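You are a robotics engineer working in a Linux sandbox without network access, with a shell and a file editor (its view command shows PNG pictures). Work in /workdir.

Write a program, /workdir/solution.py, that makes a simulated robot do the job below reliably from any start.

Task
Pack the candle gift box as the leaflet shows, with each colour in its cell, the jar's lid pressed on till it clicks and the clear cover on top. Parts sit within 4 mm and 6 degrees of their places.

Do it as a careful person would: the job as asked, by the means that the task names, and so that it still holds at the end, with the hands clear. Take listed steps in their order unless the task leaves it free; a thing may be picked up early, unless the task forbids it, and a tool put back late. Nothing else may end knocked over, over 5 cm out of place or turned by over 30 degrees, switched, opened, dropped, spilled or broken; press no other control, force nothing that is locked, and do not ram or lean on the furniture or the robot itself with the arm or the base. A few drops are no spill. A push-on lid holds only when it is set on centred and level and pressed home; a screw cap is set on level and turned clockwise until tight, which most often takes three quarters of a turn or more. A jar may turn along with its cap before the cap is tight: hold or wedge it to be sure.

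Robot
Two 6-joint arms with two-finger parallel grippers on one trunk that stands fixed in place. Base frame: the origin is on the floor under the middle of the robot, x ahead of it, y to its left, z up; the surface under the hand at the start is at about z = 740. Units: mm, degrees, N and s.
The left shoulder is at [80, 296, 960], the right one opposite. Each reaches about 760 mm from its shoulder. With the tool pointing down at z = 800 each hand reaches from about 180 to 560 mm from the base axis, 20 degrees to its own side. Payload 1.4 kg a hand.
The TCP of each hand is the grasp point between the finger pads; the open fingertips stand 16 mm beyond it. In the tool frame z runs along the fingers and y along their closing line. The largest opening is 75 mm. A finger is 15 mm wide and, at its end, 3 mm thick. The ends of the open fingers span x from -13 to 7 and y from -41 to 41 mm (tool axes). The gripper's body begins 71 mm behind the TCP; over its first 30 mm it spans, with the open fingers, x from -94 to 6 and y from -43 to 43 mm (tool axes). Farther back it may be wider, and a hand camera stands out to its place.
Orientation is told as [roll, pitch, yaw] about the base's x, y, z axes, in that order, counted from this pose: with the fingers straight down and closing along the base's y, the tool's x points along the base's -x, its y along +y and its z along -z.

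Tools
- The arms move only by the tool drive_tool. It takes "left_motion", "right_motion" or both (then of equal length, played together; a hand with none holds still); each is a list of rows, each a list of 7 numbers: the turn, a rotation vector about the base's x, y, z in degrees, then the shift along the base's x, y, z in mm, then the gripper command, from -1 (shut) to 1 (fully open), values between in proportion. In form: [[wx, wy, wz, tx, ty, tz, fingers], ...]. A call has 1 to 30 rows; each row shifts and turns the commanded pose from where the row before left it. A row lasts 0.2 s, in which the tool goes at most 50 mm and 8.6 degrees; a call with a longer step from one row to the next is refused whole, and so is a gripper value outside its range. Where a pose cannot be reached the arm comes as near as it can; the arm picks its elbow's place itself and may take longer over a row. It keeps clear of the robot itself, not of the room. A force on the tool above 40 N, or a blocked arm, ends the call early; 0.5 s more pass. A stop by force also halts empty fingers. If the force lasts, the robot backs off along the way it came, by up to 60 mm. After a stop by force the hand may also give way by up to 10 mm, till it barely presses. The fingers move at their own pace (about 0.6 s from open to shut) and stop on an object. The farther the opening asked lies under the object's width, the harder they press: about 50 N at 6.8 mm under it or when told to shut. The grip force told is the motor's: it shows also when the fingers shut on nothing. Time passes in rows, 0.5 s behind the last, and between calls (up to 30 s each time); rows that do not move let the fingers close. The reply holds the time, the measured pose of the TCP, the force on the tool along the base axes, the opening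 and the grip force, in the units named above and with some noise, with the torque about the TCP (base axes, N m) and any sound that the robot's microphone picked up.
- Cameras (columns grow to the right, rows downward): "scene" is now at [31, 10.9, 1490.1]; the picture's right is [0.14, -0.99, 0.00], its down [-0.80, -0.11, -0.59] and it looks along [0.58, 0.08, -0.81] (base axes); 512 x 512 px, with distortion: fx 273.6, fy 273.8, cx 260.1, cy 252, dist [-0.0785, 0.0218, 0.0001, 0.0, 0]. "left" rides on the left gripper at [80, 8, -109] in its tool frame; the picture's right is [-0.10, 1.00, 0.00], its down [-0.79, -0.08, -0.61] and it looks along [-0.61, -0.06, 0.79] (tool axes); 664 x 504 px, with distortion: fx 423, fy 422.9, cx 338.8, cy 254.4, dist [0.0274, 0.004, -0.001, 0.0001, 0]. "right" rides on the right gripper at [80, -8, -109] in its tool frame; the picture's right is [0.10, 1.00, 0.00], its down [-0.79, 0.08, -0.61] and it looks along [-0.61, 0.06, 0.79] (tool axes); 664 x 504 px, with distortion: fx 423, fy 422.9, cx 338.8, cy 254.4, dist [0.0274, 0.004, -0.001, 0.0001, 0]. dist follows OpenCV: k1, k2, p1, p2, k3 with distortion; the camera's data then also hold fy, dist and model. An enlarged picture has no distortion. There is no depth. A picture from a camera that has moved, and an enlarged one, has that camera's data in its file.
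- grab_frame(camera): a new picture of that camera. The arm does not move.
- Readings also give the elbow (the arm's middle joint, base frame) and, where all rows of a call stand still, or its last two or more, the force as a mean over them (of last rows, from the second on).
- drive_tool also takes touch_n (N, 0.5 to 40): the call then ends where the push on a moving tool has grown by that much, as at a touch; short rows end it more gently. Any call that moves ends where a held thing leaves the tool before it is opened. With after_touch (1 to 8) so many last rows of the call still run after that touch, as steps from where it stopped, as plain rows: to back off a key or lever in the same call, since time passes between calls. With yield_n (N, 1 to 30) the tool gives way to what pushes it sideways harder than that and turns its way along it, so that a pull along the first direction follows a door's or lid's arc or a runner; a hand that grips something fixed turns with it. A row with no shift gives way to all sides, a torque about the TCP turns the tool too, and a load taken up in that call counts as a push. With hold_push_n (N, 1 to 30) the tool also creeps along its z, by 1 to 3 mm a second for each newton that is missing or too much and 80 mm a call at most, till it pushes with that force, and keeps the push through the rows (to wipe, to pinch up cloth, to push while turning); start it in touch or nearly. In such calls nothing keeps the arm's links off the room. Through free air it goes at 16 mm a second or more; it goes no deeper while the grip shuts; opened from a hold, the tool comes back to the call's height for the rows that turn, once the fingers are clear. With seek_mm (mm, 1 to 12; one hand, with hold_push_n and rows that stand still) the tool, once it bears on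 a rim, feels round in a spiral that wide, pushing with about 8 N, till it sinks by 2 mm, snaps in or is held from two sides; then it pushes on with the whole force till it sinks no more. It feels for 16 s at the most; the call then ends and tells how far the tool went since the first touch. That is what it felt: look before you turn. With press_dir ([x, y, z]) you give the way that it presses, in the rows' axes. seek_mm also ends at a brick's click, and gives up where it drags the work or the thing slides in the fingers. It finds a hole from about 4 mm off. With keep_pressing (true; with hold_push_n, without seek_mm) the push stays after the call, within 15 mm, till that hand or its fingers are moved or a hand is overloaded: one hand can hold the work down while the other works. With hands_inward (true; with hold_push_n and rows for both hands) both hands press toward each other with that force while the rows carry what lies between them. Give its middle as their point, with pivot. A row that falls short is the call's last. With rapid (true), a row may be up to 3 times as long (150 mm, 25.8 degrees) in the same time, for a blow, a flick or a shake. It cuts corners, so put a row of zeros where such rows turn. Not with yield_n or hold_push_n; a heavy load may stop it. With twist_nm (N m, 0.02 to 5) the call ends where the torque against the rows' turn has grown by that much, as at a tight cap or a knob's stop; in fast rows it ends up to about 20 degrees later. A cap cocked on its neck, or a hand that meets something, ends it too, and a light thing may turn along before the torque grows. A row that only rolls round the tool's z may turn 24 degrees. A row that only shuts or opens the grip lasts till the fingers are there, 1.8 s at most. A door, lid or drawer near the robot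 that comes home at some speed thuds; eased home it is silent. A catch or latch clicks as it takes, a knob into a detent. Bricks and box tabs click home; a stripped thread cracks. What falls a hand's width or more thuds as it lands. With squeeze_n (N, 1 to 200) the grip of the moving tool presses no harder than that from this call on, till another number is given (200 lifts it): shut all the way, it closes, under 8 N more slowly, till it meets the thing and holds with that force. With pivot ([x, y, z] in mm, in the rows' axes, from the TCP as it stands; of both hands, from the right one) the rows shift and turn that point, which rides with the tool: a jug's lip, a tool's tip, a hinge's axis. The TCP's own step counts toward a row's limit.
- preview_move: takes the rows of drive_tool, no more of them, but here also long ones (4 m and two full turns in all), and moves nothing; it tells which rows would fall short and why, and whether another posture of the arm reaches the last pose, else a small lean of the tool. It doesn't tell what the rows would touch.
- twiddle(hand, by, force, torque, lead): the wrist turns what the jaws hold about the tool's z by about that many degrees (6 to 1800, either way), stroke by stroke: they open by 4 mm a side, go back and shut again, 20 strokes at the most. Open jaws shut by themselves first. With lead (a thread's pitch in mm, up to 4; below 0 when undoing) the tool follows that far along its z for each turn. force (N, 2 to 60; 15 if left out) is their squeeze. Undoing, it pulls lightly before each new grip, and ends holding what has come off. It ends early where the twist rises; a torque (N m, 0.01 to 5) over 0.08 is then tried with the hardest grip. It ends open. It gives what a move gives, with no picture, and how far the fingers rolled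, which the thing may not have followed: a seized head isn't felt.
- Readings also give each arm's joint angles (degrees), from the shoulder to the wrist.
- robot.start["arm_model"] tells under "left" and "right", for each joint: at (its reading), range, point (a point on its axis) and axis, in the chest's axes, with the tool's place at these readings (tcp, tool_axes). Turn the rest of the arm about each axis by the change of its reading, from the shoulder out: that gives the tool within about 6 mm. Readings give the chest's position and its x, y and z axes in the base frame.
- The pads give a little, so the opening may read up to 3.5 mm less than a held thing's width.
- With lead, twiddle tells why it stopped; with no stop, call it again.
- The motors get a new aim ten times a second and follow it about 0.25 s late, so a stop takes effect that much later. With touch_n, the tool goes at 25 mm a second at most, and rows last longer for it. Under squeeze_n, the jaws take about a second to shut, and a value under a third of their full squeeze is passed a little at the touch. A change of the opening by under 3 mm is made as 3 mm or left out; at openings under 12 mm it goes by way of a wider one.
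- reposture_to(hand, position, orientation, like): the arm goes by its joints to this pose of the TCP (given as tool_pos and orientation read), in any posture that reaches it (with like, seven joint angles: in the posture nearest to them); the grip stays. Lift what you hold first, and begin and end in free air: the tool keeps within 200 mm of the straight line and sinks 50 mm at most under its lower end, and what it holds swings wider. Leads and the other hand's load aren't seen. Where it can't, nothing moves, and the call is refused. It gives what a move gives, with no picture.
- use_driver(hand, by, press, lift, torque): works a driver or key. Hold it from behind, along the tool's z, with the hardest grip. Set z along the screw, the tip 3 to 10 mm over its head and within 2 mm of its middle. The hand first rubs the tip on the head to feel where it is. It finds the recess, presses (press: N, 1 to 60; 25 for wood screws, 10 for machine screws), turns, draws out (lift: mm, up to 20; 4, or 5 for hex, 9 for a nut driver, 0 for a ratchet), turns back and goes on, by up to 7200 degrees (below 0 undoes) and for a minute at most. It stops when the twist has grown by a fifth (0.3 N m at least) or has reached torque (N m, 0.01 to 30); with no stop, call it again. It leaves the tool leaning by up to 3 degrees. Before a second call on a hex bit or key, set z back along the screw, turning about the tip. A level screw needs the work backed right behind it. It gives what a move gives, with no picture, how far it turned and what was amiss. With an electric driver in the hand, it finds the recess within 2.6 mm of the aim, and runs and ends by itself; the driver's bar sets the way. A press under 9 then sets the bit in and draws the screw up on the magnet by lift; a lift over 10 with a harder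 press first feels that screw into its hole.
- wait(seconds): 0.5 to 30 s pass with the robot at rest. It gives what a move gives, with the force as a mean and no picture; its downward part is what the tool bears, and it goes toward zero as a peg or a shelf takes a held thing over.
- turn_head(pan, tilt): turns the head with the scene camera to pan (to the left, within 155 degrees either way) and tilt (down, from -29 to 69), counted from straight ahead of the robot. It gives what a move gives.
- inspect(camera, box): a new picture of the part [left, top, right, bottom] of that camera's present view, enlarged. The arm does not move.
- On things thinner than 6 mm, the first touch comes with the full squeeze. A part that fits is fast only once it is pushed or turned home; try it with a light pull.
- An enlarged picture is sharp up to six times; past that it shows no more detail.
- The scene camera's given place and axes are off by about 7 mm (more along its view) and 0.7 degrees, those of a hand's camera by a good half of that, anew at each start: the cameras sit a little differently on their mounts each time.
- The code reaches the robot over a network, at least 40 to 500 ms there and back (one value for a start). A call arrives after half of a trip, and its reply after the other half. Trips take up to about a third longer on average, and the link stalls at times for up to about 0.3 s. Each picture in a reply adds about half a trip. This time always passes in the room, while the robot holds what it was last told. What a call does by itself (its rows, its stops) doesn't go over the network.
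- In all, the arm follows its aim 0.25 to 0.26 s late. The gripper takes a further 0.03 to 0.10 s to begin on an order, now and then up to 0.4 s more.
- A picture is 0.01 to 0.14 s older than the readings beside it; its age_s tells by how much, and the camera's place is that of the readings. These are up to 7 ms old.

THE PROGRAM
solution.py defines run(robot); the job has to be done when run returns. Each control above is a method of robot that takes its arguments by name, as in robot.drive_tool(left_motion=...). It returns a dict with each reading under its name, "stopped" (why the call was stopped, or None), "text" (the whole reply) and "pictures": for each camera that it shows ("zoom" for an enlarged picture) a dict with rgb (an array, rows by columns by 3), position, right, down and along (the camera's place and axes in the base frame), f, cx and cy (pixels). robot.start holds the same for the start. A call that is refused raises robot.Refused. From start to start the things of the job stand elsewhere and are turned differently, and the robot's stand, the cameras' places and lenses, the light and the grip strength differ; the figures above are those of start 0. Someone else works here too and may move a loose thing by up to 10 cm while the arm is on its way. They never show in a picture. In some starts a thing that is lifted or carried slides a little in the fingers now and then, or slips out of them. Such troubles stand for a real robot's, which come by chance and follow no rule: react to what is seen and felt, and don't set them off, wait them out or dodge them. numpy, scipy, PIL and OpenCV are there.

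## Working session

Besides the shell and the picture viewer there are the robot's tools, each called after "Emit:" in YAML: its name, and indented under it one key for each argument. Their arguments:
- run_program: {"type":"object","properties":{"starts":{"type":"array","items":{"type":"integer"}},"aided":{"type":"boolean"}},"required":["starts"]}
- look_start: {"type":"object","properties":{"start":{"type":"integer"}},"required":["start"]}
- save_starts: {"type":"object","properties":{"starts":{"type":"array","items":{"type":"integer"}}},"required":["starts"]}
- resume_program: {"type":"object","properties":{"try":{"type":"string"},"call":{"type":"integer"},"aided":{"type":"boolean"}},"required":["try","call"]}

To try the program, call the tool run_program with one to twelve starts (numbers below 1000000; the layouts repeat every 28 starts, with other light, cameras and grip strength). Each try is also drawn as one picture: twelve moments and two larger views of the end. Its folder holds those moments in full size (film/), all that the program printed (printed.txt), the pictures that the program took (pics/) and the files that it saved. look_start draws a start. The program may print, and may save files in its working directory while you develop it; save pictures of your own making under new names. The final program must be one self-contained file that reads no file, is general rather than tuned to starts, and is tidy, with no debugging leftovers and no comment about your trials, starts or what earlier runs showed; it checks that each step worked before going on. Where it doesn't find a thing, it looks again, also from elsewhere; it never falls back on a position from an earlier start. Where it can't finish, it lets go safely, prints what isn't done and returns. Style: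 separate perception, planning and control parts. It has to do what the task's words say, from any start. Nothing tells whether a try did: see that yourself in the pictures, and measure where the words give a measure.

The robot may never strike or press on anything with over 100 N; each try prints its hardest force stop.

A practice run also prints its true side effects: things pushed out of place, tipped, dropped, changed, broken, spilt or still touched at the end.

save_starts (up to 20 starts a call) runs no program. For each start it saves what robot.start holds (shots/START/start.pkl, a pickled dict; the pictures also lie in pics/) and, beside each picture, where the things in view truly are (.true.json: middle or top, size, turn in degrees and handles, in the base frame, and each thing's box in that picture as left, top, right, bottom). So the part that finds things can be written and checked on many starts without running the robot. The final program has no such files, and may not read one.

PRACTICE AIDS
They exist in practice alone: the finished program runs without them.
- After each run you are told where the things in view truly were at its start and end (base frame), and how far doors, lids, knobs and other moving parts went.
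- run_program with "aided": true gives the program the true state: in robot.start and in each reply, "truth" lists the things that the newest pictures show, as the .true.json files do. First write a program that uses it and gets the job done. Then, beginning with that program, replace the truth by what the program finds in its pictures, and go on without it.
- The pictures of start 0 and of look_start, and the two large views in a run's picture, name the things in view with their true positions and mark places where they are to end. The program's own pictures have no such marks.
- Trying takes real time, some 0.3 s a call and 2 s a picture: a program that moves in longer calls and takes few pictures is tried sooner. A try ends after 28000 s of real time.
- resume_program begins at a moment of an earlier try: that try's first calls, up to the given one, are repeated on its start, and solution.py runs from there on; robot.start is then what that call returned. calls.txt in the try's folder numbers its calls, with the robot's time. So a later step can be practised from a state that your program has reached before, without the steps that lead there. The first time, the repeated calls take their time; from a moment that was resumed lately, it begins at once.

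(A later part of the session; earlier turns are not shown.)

```bash
cd /workdir && ls -la . src && cat build.py && cat src/kin.py
```

```text
.:
total 56
drwxr-xr-x  7 agent agent 4096 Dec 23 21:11 .
drwxr-xr-x 22 root  root  4096 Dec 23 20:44 ..
-rw-r--r--  1 agent agent  238 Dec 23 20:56 build.py
-rw-r--r--  1 agent agent 1128 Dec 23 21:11 dev.py
-rw-r--r--  1 agent agent  561 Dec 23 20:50 mont.py
drwxr-xr-x  2 agent agent 4096 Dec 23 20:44 pics
drwxr-xr-x  9 agent agent 4096 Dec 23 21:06 runs
drwxr-xr-x 22 agent agent 4096 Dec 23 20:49 shots
-rw-r--r--  1 agent agent 8727 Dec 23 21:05 solution.py
drwxr-xr-x  2 agent agent 4096 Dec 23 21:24 src
drwxr-xr-x  3 agent agent 4096 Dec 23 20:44 start0

src:
total 68
drwxr-xr-x 2 agent agent 4096 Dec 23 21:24 .
drwxr-xr-x 7 agent agent 4096 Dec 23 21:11 ..
-rw-r--r-- 1 agent agent 7363 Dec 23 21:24 ctl.py
-rw-r--r-- 1 agent agent 5151 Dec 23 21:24 kin.py
-rw-r--r-- 1 agent agent 5236 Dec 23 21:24 models.py
-rw-r--r-- 1 agent agent 1417 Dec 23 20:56 p2.py
-rw-r--r-- 1 agent agent 1083 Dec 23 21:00 p3.py
-rw-r--r-- 1 agent agent 1655 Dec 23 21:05 p4.py
-rw-r--r-- 1 agent agent 2238 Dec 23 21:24 probelib.py
-rw-r--r-- 1 agent agent 5760 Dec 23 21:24 track.py
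-rw-r--r-- 1 agent agent 9712 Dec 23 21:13 vis.py
import sys,re
mods=sys.argv[1:]
out=[]
for i,m in enumerate(mods):
    t=open(f'src/{m}.py').read()
    t=re.sub(r'^from \w+ import \*\n','',t,flags=re.M)
    out.append(t.strip('\n')+'\n')
open('solution.py','w').write('\n\n'.join(out))
import math
import numpy as np
import cv2
from scipy.spatial.transform import Rotation

# ---------------------------------------------------------------- geometry helpers

HANDS = ("left", "right")
SIDE = {"left": 1.0, "right": -1.0}
TOOL_DOWN = np.diag([-1.0, 1.0, -1.0])
UP = np.array([0.0, 0.0, 1.0])


def axis_rot(axis, degrees):
    """Rotation matrices about x (0), y (1) or z (2); takes a number or an array."""
    a = np.radians(np.asarray(degrees, float))
    i, j = (axis + 1) % 3, (axis + 2) % 3
    m = np.zeros(a.shape + (3, 3))
    m[..., axis, axis] = 1.0
    m[..., i, i] = m[..., j, j] = np.cos(a)
    m[..., j, i] = np.sin(a)
    m[..., i, j] = -np.sin(a)
    return m


def exp_rot(degrees):
    return cv2.Rodrigues(np.radians(np.asarray(degrees, float)))[0]


def log_rot(m):
    return Rotation.from_matrix(m).as_rotvec(degrees=True)


def pose(rot=None, pos=(0.0, 0.0, 0.0)):
    t = np.eye(4)
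    if rot is not None:
        t[:3, :3] = rot
    t[:3, 3] = pos
    return t


def inv(t):
    return pose(t[:3, :3].T, -t[:3, :3].T @ t[:3, 3])


def apply(t, points):
    return np.asarray(points, float) @ t[:3, :3].T + t[:3, 3]


def shifted(t, by):
    return pose(t[:3, :3], t[:3, 3] + by)


def nudged(t, six):
    """The pose turned about its own origin and shifted, both in the outer axes."""
    return pose(exp_rot(six[:3]) @ t[:3, :3], t[:3, 3] + six[3:6])


def gap(target, now):
    """Turn (degrees) and shift (mm) that lead from one pose to another."""
    return np.r_[log_rot(target[:3, :3] @ now[:3, :3].T), target[:3, 3] - now[:3, 3]]


def unit(v):
    v = np.asarray(v, float)
    return v / max(np.linalg.norm(v), 1e-9)


def norm(v):
    return float(np.linalg.norm(v))


def wrap(degrees, period=360.0):
    return (degrees + period / 2) % period - period / 2


def yaw_of(t):
    return math.degrees(math.atan2(t[1, 0], t[0, 0]))


def tilt_of(t):
    return math.degrees(math.acos(np.clip(t[2, 2], -1, 1)))


def tool_rot(yaw, lean=0.0, side=0.0):
    """Fingers down, turned by yaw, leaning away from the camera and to the side."""
    return axis_rot(2, yaw) @ axis_rot(0, side) @ axis_rot(1, -np.asarray(lean, float)) @ TOOL_DOWN


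# ---------------------------------------------------------------- arm kinematics

SHOULDER_OFFSET, UPPER_ARM, FOREARM, FOREARM_BEND, WRIST_LINK = 20.0, 264.0, 252.25, 13.76, 74.0
TCP_FROM_WRIST = np.array([44.0, 0.0, 166.3])
JOINT_LOW = np.array([-148.0, -88.0, 18.0, -88.0, 2.0, -118.0])
JOINT_HIGH = np.array([173.0, 118.0, 175.0, 88.0, 178.0, 118.0])


def arm_root(hand):
    return np.array([60.0, 300.0 * SIDE[hand], 960.0])


def arm_chain(hand, q):
    """Tool poses and the shoulder, elbow and two wrist points for rows of joint angles."""
    q = np.asarray(q, float)
    s = SIDE[hand]
    swing = axis_rot(2, -s * q[..., 0])
    shoulder = arm_root(hand) + SHOULDER_OFFSET * swing[..., :, 0]
    elbow = shoulder + UPPER_ARM * (swing @ axis_rot(1, q[..., 1]))[..., :, 2]
    wrist = elbow + FOREARM * (swing @ axis_rot(1, q[..., 1] + q[..., 2] - FOREARM_BEND))[..., :, 2]
    link = swing @ axis_rot(1, q[..., 1] + q[..., 2] + q[..., 3])
    centre = wrist + WRIST_LINK * link[..., :, 2]
    rot = link @ axis_rot(0, -s * (q[..., 4] - 90.0)) @ axis_rot(2, -s * q[..., 5])
    t = np.zeros(q.shape[:-1] + (4, 4))
    t[..., :3, :3] = rot
    t[..., :3, 3] = centre + rot @ TCP_FROM_WRIST
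    t[..., 3, 3] = 1.0
    return t, np.stack([shoulder, elbow, wrist, centre], -2)


def forward(hand, q):
    return arm_chain(hand, q)[0]


def inverse(hand, t):
    """Joint angles for tool poses, and the room left to the arm's full stretch (below 0: too far)."""
    s = SIDE[hand]
    rot = t[..., :3, :3]
    centre = t[..., :3, 3] - rot @ TCP_FROM_WRIST - arm_root(hand)
    azimuth = np.degrees(np.arctan2(centre[..., 1], centre[..., 0]))
    local = axis_rot(2, -azimuth) @ rot
    swing = -np.degrees(np.arcsin(np.clip(local[..., 1, 2], -1, 1)))
    pitch = np.degrees(np.arctan2(local[..., 0, 2], local[..., 2, 2])) % 360.0
    rest = axis_rot(0, -swing) @ axis_rot(1, -pitch) @ local
    roll = np.degrees(np.arctan2(rest[..., 1, 0], rest[..., 0, 0]))
    out = np.hypot(centre[..., 0], centre[..., 1]) - SHOULDER_OFFSET - WRIST_LINK * np.sin(np.radians(pitch))
    up = centre[..., 2] - WRIST_LINK * np.cos(np.radians(pitch))
    span = np.hypot(out, up)
    bend = np.arccos(np.clip((span ** 2 - UPPER_ARM ** 2 - FOREARM ** 2) / (2 * UPPER_ARM * FOREARM), -1, 1))
    lift = np.degrees(np.arctan2(out, up) - np.arctan2(FOREARM * np.sin(bend), UPPER_ARM + FOREARM * np.cos(bend)))
    elbow = np.degrees(bend) + FOREARM_BEND
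    q = np.stack([-s * azimuth, lift, elbow, pitch - lift - elbow, 90.0 - s * swing, -s * roll], -1)
    return q, UPPER_ARM + FOREARM - span


def joint_room(q):
    """Degrees left to the nearest joint limit."""
    return np.minimum(q - JOINT_LOW, JOINT_HIGH - q).min(-1)


def pose_slopes(locate, q):
    """How the pose locate(q) turns and shifts for a degree of each joint (6 by 6)."""
    poses = locate(q + 0.05 * np.vstack([np.zeros(6), np.eye(6)]))
    return np.stack([gap(t, poses[0]) for t in poses[1:]], 1) / 0.05
```

```bash
cd /workdir && cat src/vis.py src/models.py
```

```text
from kin import *

# ---------------------------------------------------------------- perception: pictures and edge fitting

RED, LIGHT, PINK, CARD, BROWN = range(5)


class View:
    """One picture with its lens. Camera axes: x right, y down, z along the view."""

    def __init__(self, pic):
        self.rgb = np.ascontiguousarray(pic["rgb"])
        self.height, self.width = self.rgb.shape[:2]
        self.focal = np.array([pic["f"], pic.get("fy", pic["f"])], float)
        self.centre = np.array([pic["cx"], pic["cy"]], float)
        self.dist = np.array(pic.get("dist", np.zeros(5)), float)
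        u, _, vt = np.linalg.svd(np.array([pic["right"], pic["down"], pic["along"]], float).T)
        self.told = pose(u @ vt, pic["position"])
        self.blocked = np.zeros((self.height, self.width), bool)
        self._channels = {}

    def project(self, points):
        xy = points[..., :2] / np.maximum(points[..., 2:], 1.0)
        r2 = np.minimum((xy ** 2).sum(-1, keepdims=True), 2.5)
        k1, k2, p1, p2, _ = self.dist
        cross = 2 * xy[..., :1] * xy[..., 1:]
        bent = xy * (1 + k1 * r2 + k2 * r2 ** 2) + cross * [p1, p2] + (r2 + 2 * xy ** 2) * [p2, p1]
        return bent * self.focal + self.centre

    def rays(self, pixels):
        pixels = np.asarray(pixels, float)
        points = np.concatenate([(pixels - self.centre) / self.focal, np.ones(pixels.shape[:-1] + (1,))], -1)
        for _ in range(6):
            points[..., :2] += (pixels - self.project(points)) / self.focal
        return points

    def inside(self, pixels, margin=3):
        return ((pixels >= margin) & (pixels <= [self.width - 1 - margin, self.height - 1 - margin])).all(-1)

    def free(self, pixels, margin=3):
        ok = self.inside(pixels, margin)
        at = np.rint(pixels[ok]).astype(int)
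        ok[ok] = ~self.blocked[at[:, 1], at[:, 0]]
        return ok

    def channel(self, kind):
        if kind not in self._channels:
            r, g, b = cv2.split(cv2.GaussianBlur(self.rgb.astype(np.float32) / 255, (0, 0), 0.7))
            self._channels[kind] = {
                RED: lambda: r,
                LIGHT: lambda: (r + g + b) / 3,
                PINK: lambda: 1.5 * (r - g),
                CARD: lambda: 1.5 * (g - b),
                BROWN: lambda: 1.5 * (r - b),
            }[kind]()
        return self._channels[kind]


def sample(image, pixels):
    shape = pixels.shape[:-1]
    flat = pixels.reshape(shape[0], -1, 2).astype(np.float32)
    return cv2.remap(image, flat, None, cv2.INTER_LINEAR, borderMode=cv2.BORDER_REPLICATE).reshape(shape + image.shape[2:])


class Edges:
    """Points on a model's edges: place, direction, the side on which a channel is higher, that channel."""

    def __init__(self, rows=None):
        self.rows = np.zeros((0, 10)) if rows is None else rows

    def add(self, points, along, high, kind):
        points = np.atleast_2d(points)
        parts = [np.broadcast_to(np.asarray(v, float), points.shape) for v in (points, along, high)]
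        self.rows = np.vstack([self.rows, np.hstack(parts + [np.full((len(points), 1), kind)])])
        return self

    def line(self, a, b, high, kind, step=4.0):
        a, b = np.asarray(a, float), np.asarray(b, float)
        n = max(1, int(norm(b - a) / step))
        return self.add(a + np.outer((np.arange(n) + 0.5) / n, b - a), unit(b - a), high, kind)

    def without_hidden(self, eye, blocks):
        """Drops the points that lie behind any block (low corner, high corner) as seen from the eye."""
        if not len(blocks) or not len(self.rows):
            return self
        blocks = np.asarray(blocks, float)
        ray = self.rows[:, None, :3] - eye
        ray = np.where(np.abs(ray) < 1e-9, 1e-9, ray)
        a, b = (blocks[:, 0] + 0.02 - eye) / ray, (blocks[:, 1] - 0.02 - eye) / ray
        enter, leave = np.minimum(a, b).max(-1), np.maximum(a, b).min(-1)
        return Edges(self.rows[~((enter < leave) & (enter < 1) & (leave > 0)).any(1)])


class Sight:
    """A model in one picture: model(eye) gives its visible edges, place(x) its pose in the camera's axes."""

    def __init__(self, view, model, place, sigma=1.0):
        self.view, self.model, self.place, self.sigma = view, model, place, sigma

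    def lay_out(self, x):
        t = self.place(x)
        rows = self.model(inv(t)[:3, 3]).rows
        points = apply(t, rows[:, :3])
        pixels = self.view.project(points)
        along = self.view.project(points + 0.2 * rows[:, 3:6] @ t[:3, :3].T) - pixels
        high = self.view.project(points + 0.2 * rows[:, 6:9] @ t[:3, :3].T) - pixels
        along /= np.maximum(np.linalg.norm(along, axis=1, keepdims=True), 1e-9)
        across = along[:, ::-1] * [1, -1]
        across *= np.where((across * high).sum(1) < 0, -1.0, 1.0)[:, None]
        keep = (points[:, 2] > 20) & self.view.free(pixels)
        return rows[keep], pixels[keep], along[keep], across[keep]

    def match(self, x, reach, floor=0.012):
        """Looks across each edge for the nearest clear step of the right sense."""
        rows, pixels, along, across = self.lay_out(x)
        self.tried = len(rows)
        offsets = np.arange(-reach - 1.5, reach + 1.6, 0.5)
        slope = np.zeros((len(rows), len(offsets) - 2))
        for kind in np.unique(rows[:, 9]).astype(int):
            pick = rows[:, 9] == kind
            grid = (pixels[pick, None, None] + offsets[:, None, None] * across[pick, None, None]
                    + np.arange(-2, 3)[:, None] * along[pick, None, None])
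            profile = sample(self.view.channel(kind), grid).mean(2)
            slope[pick] = profile[:, 2:] - profile[:, :-2]
        left, mid, right = slope[:, :-2], slope[:, 1:-1], slope[:, 2:]
        peak = (mid >= left) & (mid > right) & (mid > floor)
        merit = peak * np.sqrt(np.maximum(mid, 0)) * np.exp(-0.7 * (offsets[2:-2] / reach) ** 2)
        i, j = np.arange(len(rows)), merit.argmax(1) if len(rows) else np.zeros(0, int)
        shift = offsets[2:-2][j] + 0.25 * (left - right)[i, j] / np.minimum((left - 2 * mid + right)[i, j], -1e-9)
        found = pixels + np.clip(shift, -reach - 1, reach + 1)[:, None] * across
        good = (merit[i, j] > 0) & self.view.free(found)
        self.points, self.found, self.across = rows[good, :3], found[good], across[good]
        self.weight = np.minimum(mid[i, j][good] / (3 * floor), 1.0)

    def residual(self, x):
        return ((self.view.project(apply(self.place(x), self.points)) - self.found) * self.across).sum(1)


class Fit:
    def __init__(self, x, info, score, tried):
        self.x, self.info, self.score, self.tried = x, info, score, tried
        self.share = score / max(tried, 1)


def fit_edges(sights, start, spread, reaches=(8, 4, 2.5, 2), mean=None):
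    """Moves the unknowns x till the models' edges lie on the pictures'; spread is the prior's."""
    x = np.array(start, float)
    mean = np.zeros(len(x)) if mean is None else mean
    spread = np.asarray(spread, float)
    prior = np.diag(spread ** -2.0) if spread.ndim == 1 else np.linalg.inv(spread)

    def residual(at):
        return np.concatenate([s.residual(at) for s in sights])

    for reach in reaches:
        for s in sights:
            s.match(x, reach)
        strength = np.concatenate([s.weight for s in sights])
        base = np.concatenate([s.weight / s.sigma ** 2 for s in sights])
        r = residual(x)
        slope = np.stack([(residual(x + 0.01 * e) - r) / 0.01 for e in np.eye(len(x))], 1)
        for scale in (0.6, 0.35, 0.25, 0.25):
            w = base / (1 + (r / (scale * reach)) ** 2) ** 2
            info = slope.T @ (slope * w[:, None])
            step = -np.linalg.solve(info + prior, slope.T @ (w * r) + prior @ (x - mean))
            x, r = x + step, r + slope @ step
    return Fit(x, info, float((strength * np.exp(-0.5 * (r / 0.6) ** 2)).sum()), sum(s.tried for s in sights))


def best_shifts(sight, x, reach, count=4, turns=(0.0,)):
    """Turns of the camera (rotation vectors) that bring the model's outline onto the picture's."""
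    view = sight.view
    rows, pixels, _, across = sight.lay_out(x)
    if len(rows) < 8:
        return []
    stride = max(1, int(reach / 20))
    steps = np.arange(-reach, reach + 1, stride)
    pad = int(reach + 60)
    slopes = {}
    for kind in np.unique(rows[:, 9]).astype(int):
        soft = cv2.GaussianBlur(view.channel(kind), (0, 0), 0.8 * stride)
        g = np.dstack([cv2.Sobel(soft, cv2.CV_32F, 1, 0), cv2.Sobel(soft, cv2.CV_32F, 0, 1)]) / 8
        g /= np.linalg.norm(g, axis=2, keepdims=True) + 0.02 / stride
        g[view.blocked] = 0
        slopes[kind] = np.pad(g, ((pad, pad), (pad, pad), (0, 0)))
    middle = pixels.mean(0)
    found = []
    for turn in turns:
        spin = axis_rot(2, turn)[:2, :2]
        at = np.rint((pixels - middle) @ spin.T + middle).astype(int) + pad + steps[0]
        total = np.zeros((len(steps), len(steps)), np.float32)
        span = len(steps) * stride
        for (u, v), n, kind in list(zip(at, (across @ spin.T).astype(np.float32), rows[:, 9]))[::1 + len(rows) // 250]:
            patch = slopes[int(kind)][max(v, 0):v + span:stride, max(u, 0):u + span:stride]
            if patch.shape[:2] == total.shape:
                total += np.maximum(patch @ n, 0) ** 3
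        for v, u in zip(*np.nonzero(total >= cv2.dilate(total, np.ones((5, 5))))):
            found.append((total[v, u], turn, steps[u], steps[v]))
    result = []
    for _, turn, du, dv in sorted(found, reverse=True)[:count]:
        before, after = (unit(r) for r in view.rays([middle, middle + [du, dv]]))
        result.append(log_rot(exp_rot(np.degrees(np.cross(before, after))) @ exp_rot(before * turn)))
    return result
from vis import *

# ---------------------------------------------------------------- perception: the shapes of the parts
# Every part's frame has its origin under its middle, with z up.

BOARD_Z, TABLE_Z = 749.0, 740.0
FLANGE, BOX_OUT, BOX_IN = np.array([102.0, 96.0]), np.array([96.0, 90.0]), np.array([93.0, 87.0])
BOX_FLOOR, BOX_TOP, GUIDE_TOP = 4.0, 39.0, 32.0
PITCH = np.array([62.0, 58.0])
CARD_HEIGHT, CARD_HALF = 34.0, 1.5
CARD_LENGTH = {"short": 172.0, "long": 184.0}
FINGER_FRONT, FINGER_TIP = 6.5, 15.8
FULL_OPENING = 75.0


def box_blocks():
    blocks = [[[-FLANGE[0], -FLANGE[1], 0], [FLANGE[0], FLANGE[1], BOX_FLOOR]]]
    for axis in (0, 1):
        for sign in (1, -1):
            out, along = np.eye(3)[axis] * sign, np.eye(3)[1 - axis] * BOX_OUT[1 - axis]
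            corners = np.array([out * BOX_IN[axis] - along, out * BOX_OUT[axis] + along + UP * BOX_TOP])
            blocks.append([corners.min(0), corners.max(0)])
    return blocks


def box_edges(eye, covers=()):
    """Rim, flange and floor lines of the box; covers are further blocks that hide them."""
    edges = Edges()
    for axis in (0, 1):
        for sign in (1, -1):
            out, along = np.eye(3)[axis] * sign, np.eye(3)[1 - axis]
            lines = [(BOX_OUT, BOX_TOP, -out, RED), (BOX_IN, BOX_TOP, out, RED)]
            lines.append((FLANGE, 0.0, UP, PINK) if eye @ out > FLANGE[axis] else (FLANGE, BOX_FLOOR, -out, PINK))
            if eye @ out < BOX_IN[axis] - 10:
                lines.append((BOX_IN, BOX_FLOOR + 0.3, -out, RED))
            for half, z, high, kind in lines:
                middle = out * half[axis] + UP * z
                edges.line(middle - along * half[1 - axis], middle + along * half[1 - axis], high, kind,
                           8.0 if half is BOX_IN and z < BOX_TOP else 4.0)
    for x in PITCH[0] / 2 * np.array([1, -1]):
        for sign in (1, -1):
            if eye[1] * sign < BOX_IN[1] - 30:
                for dx, side in ((5.6, -1), (1.8, 1), (-1.8, -1), (-5.6, 1)):
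                    foot = np.array([x + dx, sign * (BOX_IN[1] - 6), 0])
                    edges.line(foot + UP * 16, foot + UP * 28, [side, 0, 0], LIGHT, 3.0)
    return edges.without_hidden(eye, box_blocks() + list(covers))


def card_edges(eye, kind):
    """Outline and top face of a divider, with its length along x."""
    half = CARD_LENGTH[kind] / 2
    slot = PITCH[1] / 2 if kind == "short" else PITCH[0] / 2
    whole, broken = [(-half, half)], [(-half, -slot - 5), (5 - slot, slot - 5), (slot + 5, half)]
    top, bottom = (broken, whole) if kind == "short" else (whole, broken)
    edges = Edges()
    for sign in (1, -1):
        y = sign * CARD_HALF
        facing = eye[1] * sign > CARD_HALF
        for a, b in top:
            edges.line([a, y, CARD_HEIGHT], [b, y, CARD_HEIGHT], [0, -sign, 0], LIGHT if facing else CARD, 3.0)
        for a, b in bottom if facing else []:
            edges.line([a, y, 0], [b, y, 0], UP, CARD, 3.0)
        x = sign * half
        if eye[0] * sign > half:
            for side in (1, -1):
                if eye[1] * side <= CARD_HALF:
                    edges.line([x, side * CARD_HALF, 1], [x, side * CARD_HALF, CARD_HEIGHT], [0, -side, 0], CARD, 1.5)
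            edges.line([x, -0.6, 0], [x, 0.6, 0], UP, CARD, 0.2)
        else:
            if abs(eye[1]) > CARD_HALF:
                y = math.copysign(CARD_HALF, eye[1])
                edges.line([x, y, 1], [x, y, CARD_HEIGHT], [-sign, 0, 0], CARD, 1.5)
            edges.line([x, -0.6, CARD_HEIGHT], [x, 0.6, CARD_HEIGHT], [-sign, 0, 0], CARD, 0.2)
    return edges


def finger_edges(opening):
    """Outline of the two fingers as the hand's camera sees it, in the tool frame."""
    outer = np.array([[FINGER_FRONT, 3.0, 13.3], [FINGER_FRONT, 8.05, -13.5], [FINGER_FRONT, 19.86, -41.2]])
    inner = np.array([[2.4, 0, FINGER_TIP], [-4.5, 0, FINGER_TIP], [-13.6, 0, 6.0], [-20.6, 0, -3.1]])
    edges = Edges()
    for sign in (1, -1):
        for curve, high in ((outer, [0, sign, 0]), (inner, [-1, 0, 1])):
            curve = (curve + [0, opening / 2, 0]) * [1, sign, 1]
            for a, b in zip(curve, curve[1:]):
                edges.line(a, b, high, LIGHT, 1.0)
    return edges


def finger_solids(opening):
    """Corner points of the convex pieces of both fingers, in the tool frame."""
    tip = [[6.5, 0, 15.8], [-4.5, 0, 15.8], [6.5, 3, 15.8], [-4.5, 3, 15.8], [6.5, 0, -13.5], [6.5, 8, -13.5], [-32, 0, -13.5]]
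    root = [[6.5, 0, -13.5], [6.5, 8, -13.5], [-32, 0, -13.5], [6.5, 25, -52], [6.5, 25, -70], [6.5, 0, -70], [-60, 0, -43]]
    return [(np.array(piece, float) + [0, opening / 2, 0]) * [1, sign, 1] for piece in (tip, root) for sign in (1, -1)]


def block_out(view, solids, margin=4):
    """Marks the pixels covered by convex solids (points in the camera's axes) as unusable."""
    mask = np.zeros((view.height, view.width), np.uint8)
    for points in solids:
        points = points[points[:, 2] > 5]
        if len(points) >= 3:
            pixels = np.clip(view.project(points), -4000, 4000).astype(np.int32)
            cv2.fillConvexPoly(mask, cv2.convexHull(pixels), 1)
    view.blocked = view.blocked | (cv2.dilate(mask, np.ones((2 * margin + 1,) * 2, np.uint8)) > 0)
```

```bash
cd /workdir && cat src/track.py src/ctl.py src/probelib.py dev.py mont.py
```

```text
from models import *

# ---------------------------------------------------------------- perception: where a hand truly is


def camera_mount(hand):
    s = SIDE[hand]
    axes = np.array([[-0.0975 * s, -0.787, -0.6092], [0.9952, -0.077 * s, -0.0597 * s], [0.0, -0.6121, 0.7908]])
    u, _, vt = np.linalg.svd(axes)
    return pose(u @ vt, (80.0, 7.8 * s, -109.2))


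class HandTracker:
    """Kalman filter for what separates a hand's true pose from its readings.

    State: joint offsets, a shift of the whole arm, the camera's error on its mount, and the
    joints' momentary slack, which is forgotten as the arm moves on.
    """

    OFFSETS, SHIFT, MOUNT, SLACK = slice(0, 6), slice(6, 9), slice(9, 15), slice(15, 21)
    SLACK_SPREAD = np.array([0.1, 0.15, 0.15, 0.2, 0.15, 0.15])

    def __init__(self, hand):
        self.hand = hand
        self.nominal = camera_mount(hand)
        self.x = np.zeros(21)
        spread = np.r_[0.8, 1.3, 1.0, 4.0, 3.0, 2.5, 8.0, 8.0, 8.0, 0.4, 0.4, 0.4, 3.5, 2.5, 4.5, self.SLACK_SPREAD]
        # The offsets turn the hand much but shift it little in the middle of its work.
        usual = inverse(hand, pose(tool_rot(0), (400.0, 220.0 * SIDE[hand], 850.0)))[0]
        link = np.eye(21)
        link[self.SHIFT, self.OFFSETS] = -(forward(hand, usual + np.eye(6))[:, :3, 3] - forward(hand, usual)[:3, 3]).T
        self.cov = link @ np.diag(spread ** 2) @ link.T

    def tool(self, q, x=None):
        x = self.x if x is None else x
        t = forward(self.hand, np.asarray(q) + x[self.OFFSETS] + x[self.SLACK])
        t[..., :3, 3] += x[self.SHIFT]
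        return t

    def chain(self, q):
        t, points = arm_chain(self.hand, np.asarray(q) + self.x[self.OFFSETS] + self.x[self.SLACK])
        t[..., :3, 3] += self.x[self.SHIFT]
        return t, points + self.x[self.SHIFT]

    def mount(self, x=None):
        return nudged(self.nominal, (self.x if x is None else x)[self.MOUNT])

    def camera(self, q, x=None):
        return self.tool(q, x) @ self.mount(x)

    def solve(self, tools):
        """The readings at which the hand truly has these poses, and the room left to the limits."""
        tools = np.array(tools, float)
        tools[..., :3, 3] -= self.x[self.SHIFT]
        q, stretch = inverse(self.hand, tools)
        q = q - self.x[self.OFFSETS] - self.x[self.SLACK]
        return q, np.minimum(stretch, joint_room(q))

    def moved(self, degrees):
        keep = math.exp(-degrees / 25.0)
        self.x[self.SLACK] *= keep
        self.cov[self.SLACK] *= keep
        self.cov[:, self.SLACK] *= keep
        self.cov[self.SLACK, self.SLACK] += np.diag(self.SLACK_SPREAD ** 2 * (1 - keep ** 2))

    def linearised(self, locate):
        """The pose locate(state), its slope over the state, and its covariance."""
        now = locate(self.x)
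        slope = np.stack([gap(locate(self.x + 0.01 * e), now) / 0.01 for e in np.eye(len(self.x))], 1)
        return now, slope, slope @ self.cov @ slope.T + np.diag([1e-4] * 3 + [1e-3] * 3)

    def doubt(self, q):
        """Standard deviations of the tool's turn and place."""
        return np.sqrt(np.diag(self.linearised(lambda x: self.tool(q, x))[2]))

    def absorb(self, slope, spread, fit):
        inverse_spread = np.linalg.inv(spread)
        gain = self.cov @ slope.T @ inverse_spread
        self.x = self.x + gain @ fit.x
        self.cov = self.cov - gain @ (spread - np.linalg.inv(inverse_spread + fit.info)) @ gain.T
        self.cov = (self.cov + self.cov.T) / 2

    def learn_mount(self, view, opening):
        """Finds the camera's place on the hand from the outline of the open fingers."""
        now, slope, spread = self.linearised(self.mount)
        sight = Sight(view, lambda eye: finger_edges(opening), lambda x: inv(nudged(now, x)), 1.5)
        starts = [np.r_[0, 0, 0, now[:3, :3] @ np.cross(np.radians(w), [0, 0, -150])]
                  for w in best_shifts(sight, np.zeros(6), 30, 3)]
        fits = [fit_edges([sight], x, spread, (16, 10, 6, 3, 2, 2)) for x in starts]
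        fit = max(fits, key=lambda f: f.score, default=None)
        if fit is None or fit.share < 0.6:
            return False
        self.absorb(slope, spread, fit)
        return True

    def block_hand(self, view, opening):
        to_camera = inv(self.mount())
        rail = np.array([[x, y, z] for x in (-20, 8) for y in (-75, 75) for z in (-58, -90)], float)
        block_out(view, [apply(to_camera, s) for s in finger_solids(opening) + [rail]])

    def learn_pose(self, view, q, things):
        """Corrects the state from known things (model, pose) in a picture taken at the readings q."""
        now, slope, spread = self.linearised(lambda x: self.camera(q, x))
        sights = [Sight(view, model, lambda x, t=t: inv(nudged(now, x)) @ t, 1.6) for model, t in things]
        lever = np.hstack([np.cross(np.eye(3), 200 * now[:3, 2]).T * math.pi / 180, np.eye(3)])
        blur = math.sqrt(np.trace(lever @ spread @ lever.T)) * view.focal[0] / 200
        fit = fit_edges(sights, np.zeros(6), spread, (6, 4, 2.5, 2, 2))
        if blur > 4 or fit.share < 0.5:
            turns = (-6, -3, 0, 3, 6) if blur > 15 else (0,)
            starts = best_shifts(sights[0], np.zeros(6), int(np.clip(2.5 * blur, 20, 90)), 8 if blur > 15 else 3, turns)
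            fits = [fit_edges(sights, np.r_[-now[:3, :3] @ w, 0, 0, 0], spread, (12, 8, 5, 3, 2, 2)) for w in starts]
            fit = max(fits + [fit], key=lambda f: f.score - f.x @ np.linalg.solve(spread, f.x))
        fit.surprise = float(fit.x @ np.linalg.solve(spread, fit.x))
        fit.good = fit.score > 35 and fit.share > (0.62 if blur > 15 else 0.4) and fit.surprise < 60
        if fit.good:
            self.absorb(slope, spread, fit)
        return fit
from track import *

# ---------------------------------------------------------------- control


class Blocked(Exception):
    """A move was cut short."""


class Arm:
    """Drives one arm along paths of joint readings, making up for its joints' friction."""

    FRICTION = np.array([0.3, 1.1, 0.7, 0.7, 0.65, 0.6])
    SCATTER = np.array([0.1, 0.25, 0.35, 0.2, 0.15, 0.15])
    FINE = [0, 3, 4, 5]

    def __init__(self, robot, hand):
        self.robot, self.hand = robot, hand
        self.tracker = HandTracker(hand)
        self.q = None
        self.fingers = 1.0
        self.read(robot.start)
        self.aim = self.q.copy()
        # Per joint: the aim's steady lead (sag) and its friction band, with their covariance.
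        self.lead = np.stack([np.zeros(6), self.FRICTION], 1)
        self.lead_cov = np.array([np.diag([f * f, 0.1 * f * f]) for f in self.FRICTION])

    def read(self, reply):
        h = self.hand
        told = pose(Rotation.from_euler("xyz", reply[h + "_orientation"], degrees=True).as_matrix() @ TOOL_DOWN,
                    reply[h + "_tool_pos"])
        q = np.delete(np.array(reply[h + "_joint angles"], float), 2)
        weight = np.array([20.0] * 3 + [10.0] * 3)
        slopes = pose_slopes(lambda at: forward(h, at), q) * weight[:, None]
        q += np.linalg.solve(slopes.T @ slopes + 100 * np.eye(6), slopes.T @ (gap(told, forward(h, q)) * weight))
        if self.q is not None:
            self.tracker.moved(np.abs(q - self.q).sum())
        self.q, self.reply = q, reply
        self.opening = float(reply[h + "_grip_width"])
        self.force = np.array(reply[h + "_contact_force"], float)

    @property
    def tool(self):
        return self.tracker.tool(self.q)

    @property
    def camera(self):
        return self.tracker.camera(self.q)

    def play(self, aims, **options):
        """Sends joint aims as rows of the tool's motion; tells whether all of them ran."""
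        aims = np.clip(np.atleast_2d(aims), JOINT_LOW + 0.3, JOINT_HIGH - 0.3)
        poses = forward(self.hand, np.vstack([self.aim, aims]))
        rows = []
        for a, b in zip(poses, poses[1:]):
            step = gap(b, a)
            parts = max(1, math.ceil(max(norm(step[:3]) / 8.4, norm(step[3:]) / 49)))
            rows += [[float(v) for v in step / parts] + [self.fingers]] * parts
        for first in range(0, len(rows), 30):
            self.read(self.robot.drive_tool(**{self.hand + "_motion": rows[first:first + 30]}, **options))
            if self.reply["stopped"] or "out of reach" in self.reply["text"]:
                self.lose_aim()
                return False
        self.aim = aims[-1]
        return True

    def lose_aim(self):
        """After a stop the robot's aim is somewhere near the readings."""
        self.aim = self.q + self.lead[:, 0]
        self.lead_cov[:, 0, 0] += self.FRICTION ** 2

    def learn_friction(self, goal, sense):
        self.lead_cov += np.einsum("j,ab->jab", self.FRICTION ** 2, np.diag([0.004, 0.002]))
        for j in np.flatnonzero(sense):
            row = np.array([1.0, sense[j]])
            miss = np.clip(goal[j] - self.q[j], -2.0, 2.0)
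            gain = self.lead_cov[j] @ row / (row @ self.lead_cov[j] @ row + self.SCATTER[j] ** 2)
            self.lead[j] += gain * miss
            self.lead_cov[j] -= np.outer(gain, row @ self.lead_cov[j])
        self.lead[:, 1] = np.clip(self.lead[:, 1], 0.4 * self.FRICTION, 2.5 * self.FRICTION)

    def follow(self, path, pace=30.0, free=True, **options):
        """Goes through the path at pace mm a row and leaves the joints at rest; free: nothing is touched."""
        path = np.vstack([self.q, path])
        poses = forward(self.hand, path)
        steps = np.array([gap(b, a) for a, b in zip(poses, poses[1:])])
        length = np.r_[0, np.cumsum(np.max([np.linalg.norm(steps[:, 3:], axis=1), 4.5 * np.linalg.norm(steps[:, :3], axis=1),
                                            3.5 * np.abs(np.diff(path, axis=0)).max(1)], 0))]
        count = math.ceil(length[-1] / pace + 1e-6)
        speeds = np.r_[0.4, 0.8, np.ones(count - 2), 0.6, 0.25] if count > 2 else np.ones(count)
        marks = np.cumsum(speeds) / speeds.sum() * length[-1]
        points = np.stack([np.interp(marks, length, path[:, j]) for j in range(6)], 1)
        change = np.diff(np.vstack([self.q, points]), axis=0)
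        sense = np.sign(change) * (np.abs(change) > 0.02) * (np.abs(change).sum(0) > 0.04)
        aims = points + self.lead[:, 0] + self.lead[:, 1] * sense
        done = self.play(np.vstack([aims, aims[-1], aims[-1], points[-1] + self.lead[:, 0]]), **options)
        if done and free:
            self.learn_friction(points[-1], sense[-1])
        return done

    def line(self, target, spacing=8.0):
        """The readings along a straight way to a true pose."""
        now = self.tool
        step = gap(target, now)
        count = max(1, math.ceil(max(norm(step[3:]), 4 * norm(step[:3])) / spacing))
        path, room = self.tracker.solve([nudged(now, step * (i + 1) / count) for i in range(count)])
        if room[-1] < -0.5:
            raise Blocked("the %s hand cannot reach its aim" % self.hand)
        return path

    def go(self, target, pace=12.0, **options):
        return self.follow(self.line(target), pace, **options)

    def miss(self, target, at):
        return gap(target @ pose(None, at), self.tool @ pose(None, at))

    def settle(self, target, tolerance, at=(0.0, 0.0, 0.0), tries=6, free=True):
        """Brings the tool's point `at` within the tolerance (turn, shift; base axes) of its target.

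        The shoulder and elbow slip in jumps, so the finer joints do the work wherever they can.
        """
        tolerance = np.asarray(tolerance, float)
        for _ in range(tries):
            miss = self.miss(target, at) / tolerance
            if np.abs(miss).max() <= 1:
                return True
            slopes = pose_slopes(lambda q: self.tracker.tool(q) @ pose(None, at), self.q) / tolerance[:, None]
            for joints in (self.FINE, self.FINE + [1], list(range(6))):
                step = np.zeros(6)
                part = slopes[:, joints]
                step[joints] = np.linalg.solve(part.T @ part + 0.02 * np.eye(len(joints)), part.T @ miss)
                if np.abs(miss - slopes @ step).max() < 0.75:
                    break
            step[np.abs(slopes * step).max(0) < 0.25] = 0
            if not self.follow(self.q + step, 8.0, free):
                return False
        return bool(np.abs(self.miss(target, at) / tolerance).max() <= 1)

    def grip(self, opening, squeeze=None, rows=2):
        """Sets the fingers' opening (0 shuts them) with the arm at rest."""
        self.fingers = float(np.clip(2 * opening / FULL_OPENING - 1, -1, 1))
        options = {} if squeeze is None else {"squeeze_n": squeeze}
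        self.play([self.aim] * rows, **options)

    def look(self, box=None):
        """A picture of the hand's camera with the fingers blocked out."""
        view = take_picture(self.robot, self.hand, box)
        self.tracker.block_hand(view, self.opening)
        return view


def take_picture(robot, camera, box=None):
    if box is None:
        return View(robot.grab_frame(camera=camera)["pictures"][camera])
    return View(robot.inspect(camera=camera, box=[int(v) for v in box])["pictures"]["zoom"])
from kin import *
import pickle
from PIL import Image
class P:
    def __init__(s,robot):
        s.r=robot; s.st=robot.start; s.cmd={h:s.T(h) for h in HANDS}; s.g={h:1.0 for h in HANDS}; s.log=[]
    def T(s,h): return pose(Rotation.from_euler('xyz',s.st[h+'_orientation'],degrees=True).as_matrix()@TOOL_DOWN,s.st[h+'_tool_pos'])
    def q(s,h): return np.delete(s.st[h+'_joint angles'],2)
    def rows(s,h,rows,quiet=False,**kw):
        s.st=s.r.drive_tool(**{h+'_motion':[[float(v) for v in x]+[s.g[h]] for x in rows]},**kw)
        for x in rows: s.cmd[h]=nudged(s.cmd[h],np.array(x,float))
        extra=[l for l in s.st['text'].split('\n') if not l.startswith(('left_','right_','chest','clock','head'))]
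        if not quiet: print(s.st['clock'],h[0],s.st['stopped'],'pos',s.T(h)[:3,3].round(1),'cmd-read',gap(s.cmd[h],s.T(h)).round(1),'F',s.st[h+'_contact_force'],'w',s.st[h+'_grip_width'],*extra)
    def go(s,h,T,still=0,quiet=False,**kw):
        q1,room=inverse(h,T); room=min(room,joint_room(q1)); q0,_=inverse(h,s.cmd[h])
        if room<0: print('UNREACHABLE',T[:3,3],room); return False
        n=1
        while True:
            Ts=forward(h,np.linspace(q0,q1,n+1)); Ts[0]=s.cmd[h]
            rows=[gap(b,a) for a,b in zip(Ts,Ts[1:])]
            if max(max(norm(x[:3])/7,norm(x[3:])/35) for x in rows)<=1: break
            n+=1
        rows+=[np.zeros(6)]*still
        for i in range(0,len(rows),30): s.rows(h,rows[i:i+30],quiet,**kw)
        return True
    def snap(s,name,cam,box=None):
        r=s.r.grab_frame(camera=cam) if box is None else s.r.inspect(camera=cam,box=[int(b) for b in box])
        p=dict(list(r['pictures'].values())[0])
        Image.fromarray(p['rgb']).save(name+'.png'); p.pop('rgb')
        p['st']={k:v for k,v in s.st.items() if k not in('pictures','text')}; p['cam']=cam; p['truth']=r.get('truth')
        pickle.dump(p,open(name+'.pkl','wb'))
        return p
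    def zoom(s,name,cam,p,pt,half):
        d=np.array(pt)-p['position']; z=d@p['along']; u=p['cx']+p['f']*(d@p['right'])/z; v=p['cy']+p['f']*(d@p['down'])/z
        W,H=(512,512) if cam=='scene' else (664,504)
        u=np.clip(u,half,W-half);v=np.clip(v,half,H-half)
        s.snap(name,cam,[u-half,v-half,u+half,v+half])
import sys,pickle,glob,os
sys.path.insert(0,'/workdir/src')
from vis import *
from PIL import Image
from mont import mont
np.set_printoptions(precision=2,suppress=True,linewidth=160)
def load(path):
    p=pickle.load(open(path+'.pkl','rb')); p['rgb']=np.array(Image.open(path+'.png').convert('RGB'))
    v=View(p); v.meta=p; return v
def darkmask(v):
    im=cv2.GaussianBlur(v.rgb,(0,0),1.5).astype(int)
    m=((im.max(2)<75)&(im.max(2)-im.min(2)<30)).astype(np.uint8)
    m=cv2.morphologyEx(m,cv2.MORPH_OPEN,np.ones((5,5),np.uint8))
    v.blocked=cv2.dilate(m,np.ones((9,9),np.uint8))>0
def draw(v,items,scale=1,crop=None):
    im=cv2.resize(v.rgb,None,fx=scale,fy=scale,interpolation=cv2.INTER_CUBIC)
    for px,col in items:
        for p in np.atleast_2d(px):
            if np.abs(p).max()<5000: cv2.circle(im,tuple(np.rint(((p+.5)*scale-.5)*8).astype(int)),8,col,-1,cv2.LINE_AA,3)
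    if crop: im=im[crop[1]*scale:crop[3]*scale,crop[0]*scale:crop[2]*scale]
    return Image.fromarray(im)
def toolread(st,h): return pose(Rotation.from_euler('xyz',st[h+'_orientation'],degrees=True).as_matrix()@TOOL_DOWN,st[h+'_tool_pos'])
import sys
from PIL import Image
def mont(files,out,cols=2,size=None):
    ims=[Image.open(f).convert('RGB') if isinstance(f,str) else f for f in files]
    if size: ims=[i.resize((size,int(i.height*size/i.width)),Image.LANCZOS) for i in ims]
    w=max(i.width for i in ims);h=max(i.height for i in ims)
    rows=(len(ims)+cols-1)//cols
    W=Image.new('RGB',(w*cols,h*rows))
    for k,i in enumerate(ims): W.paste(i,((k%cols)*w,(k//cols)*h))
    W.save(out)
if __name__=='__main__':
    mont(sys.argv[4:],sys.argv[1],int(sys.argv[2]),int(sys.argv[3]) or None)
```

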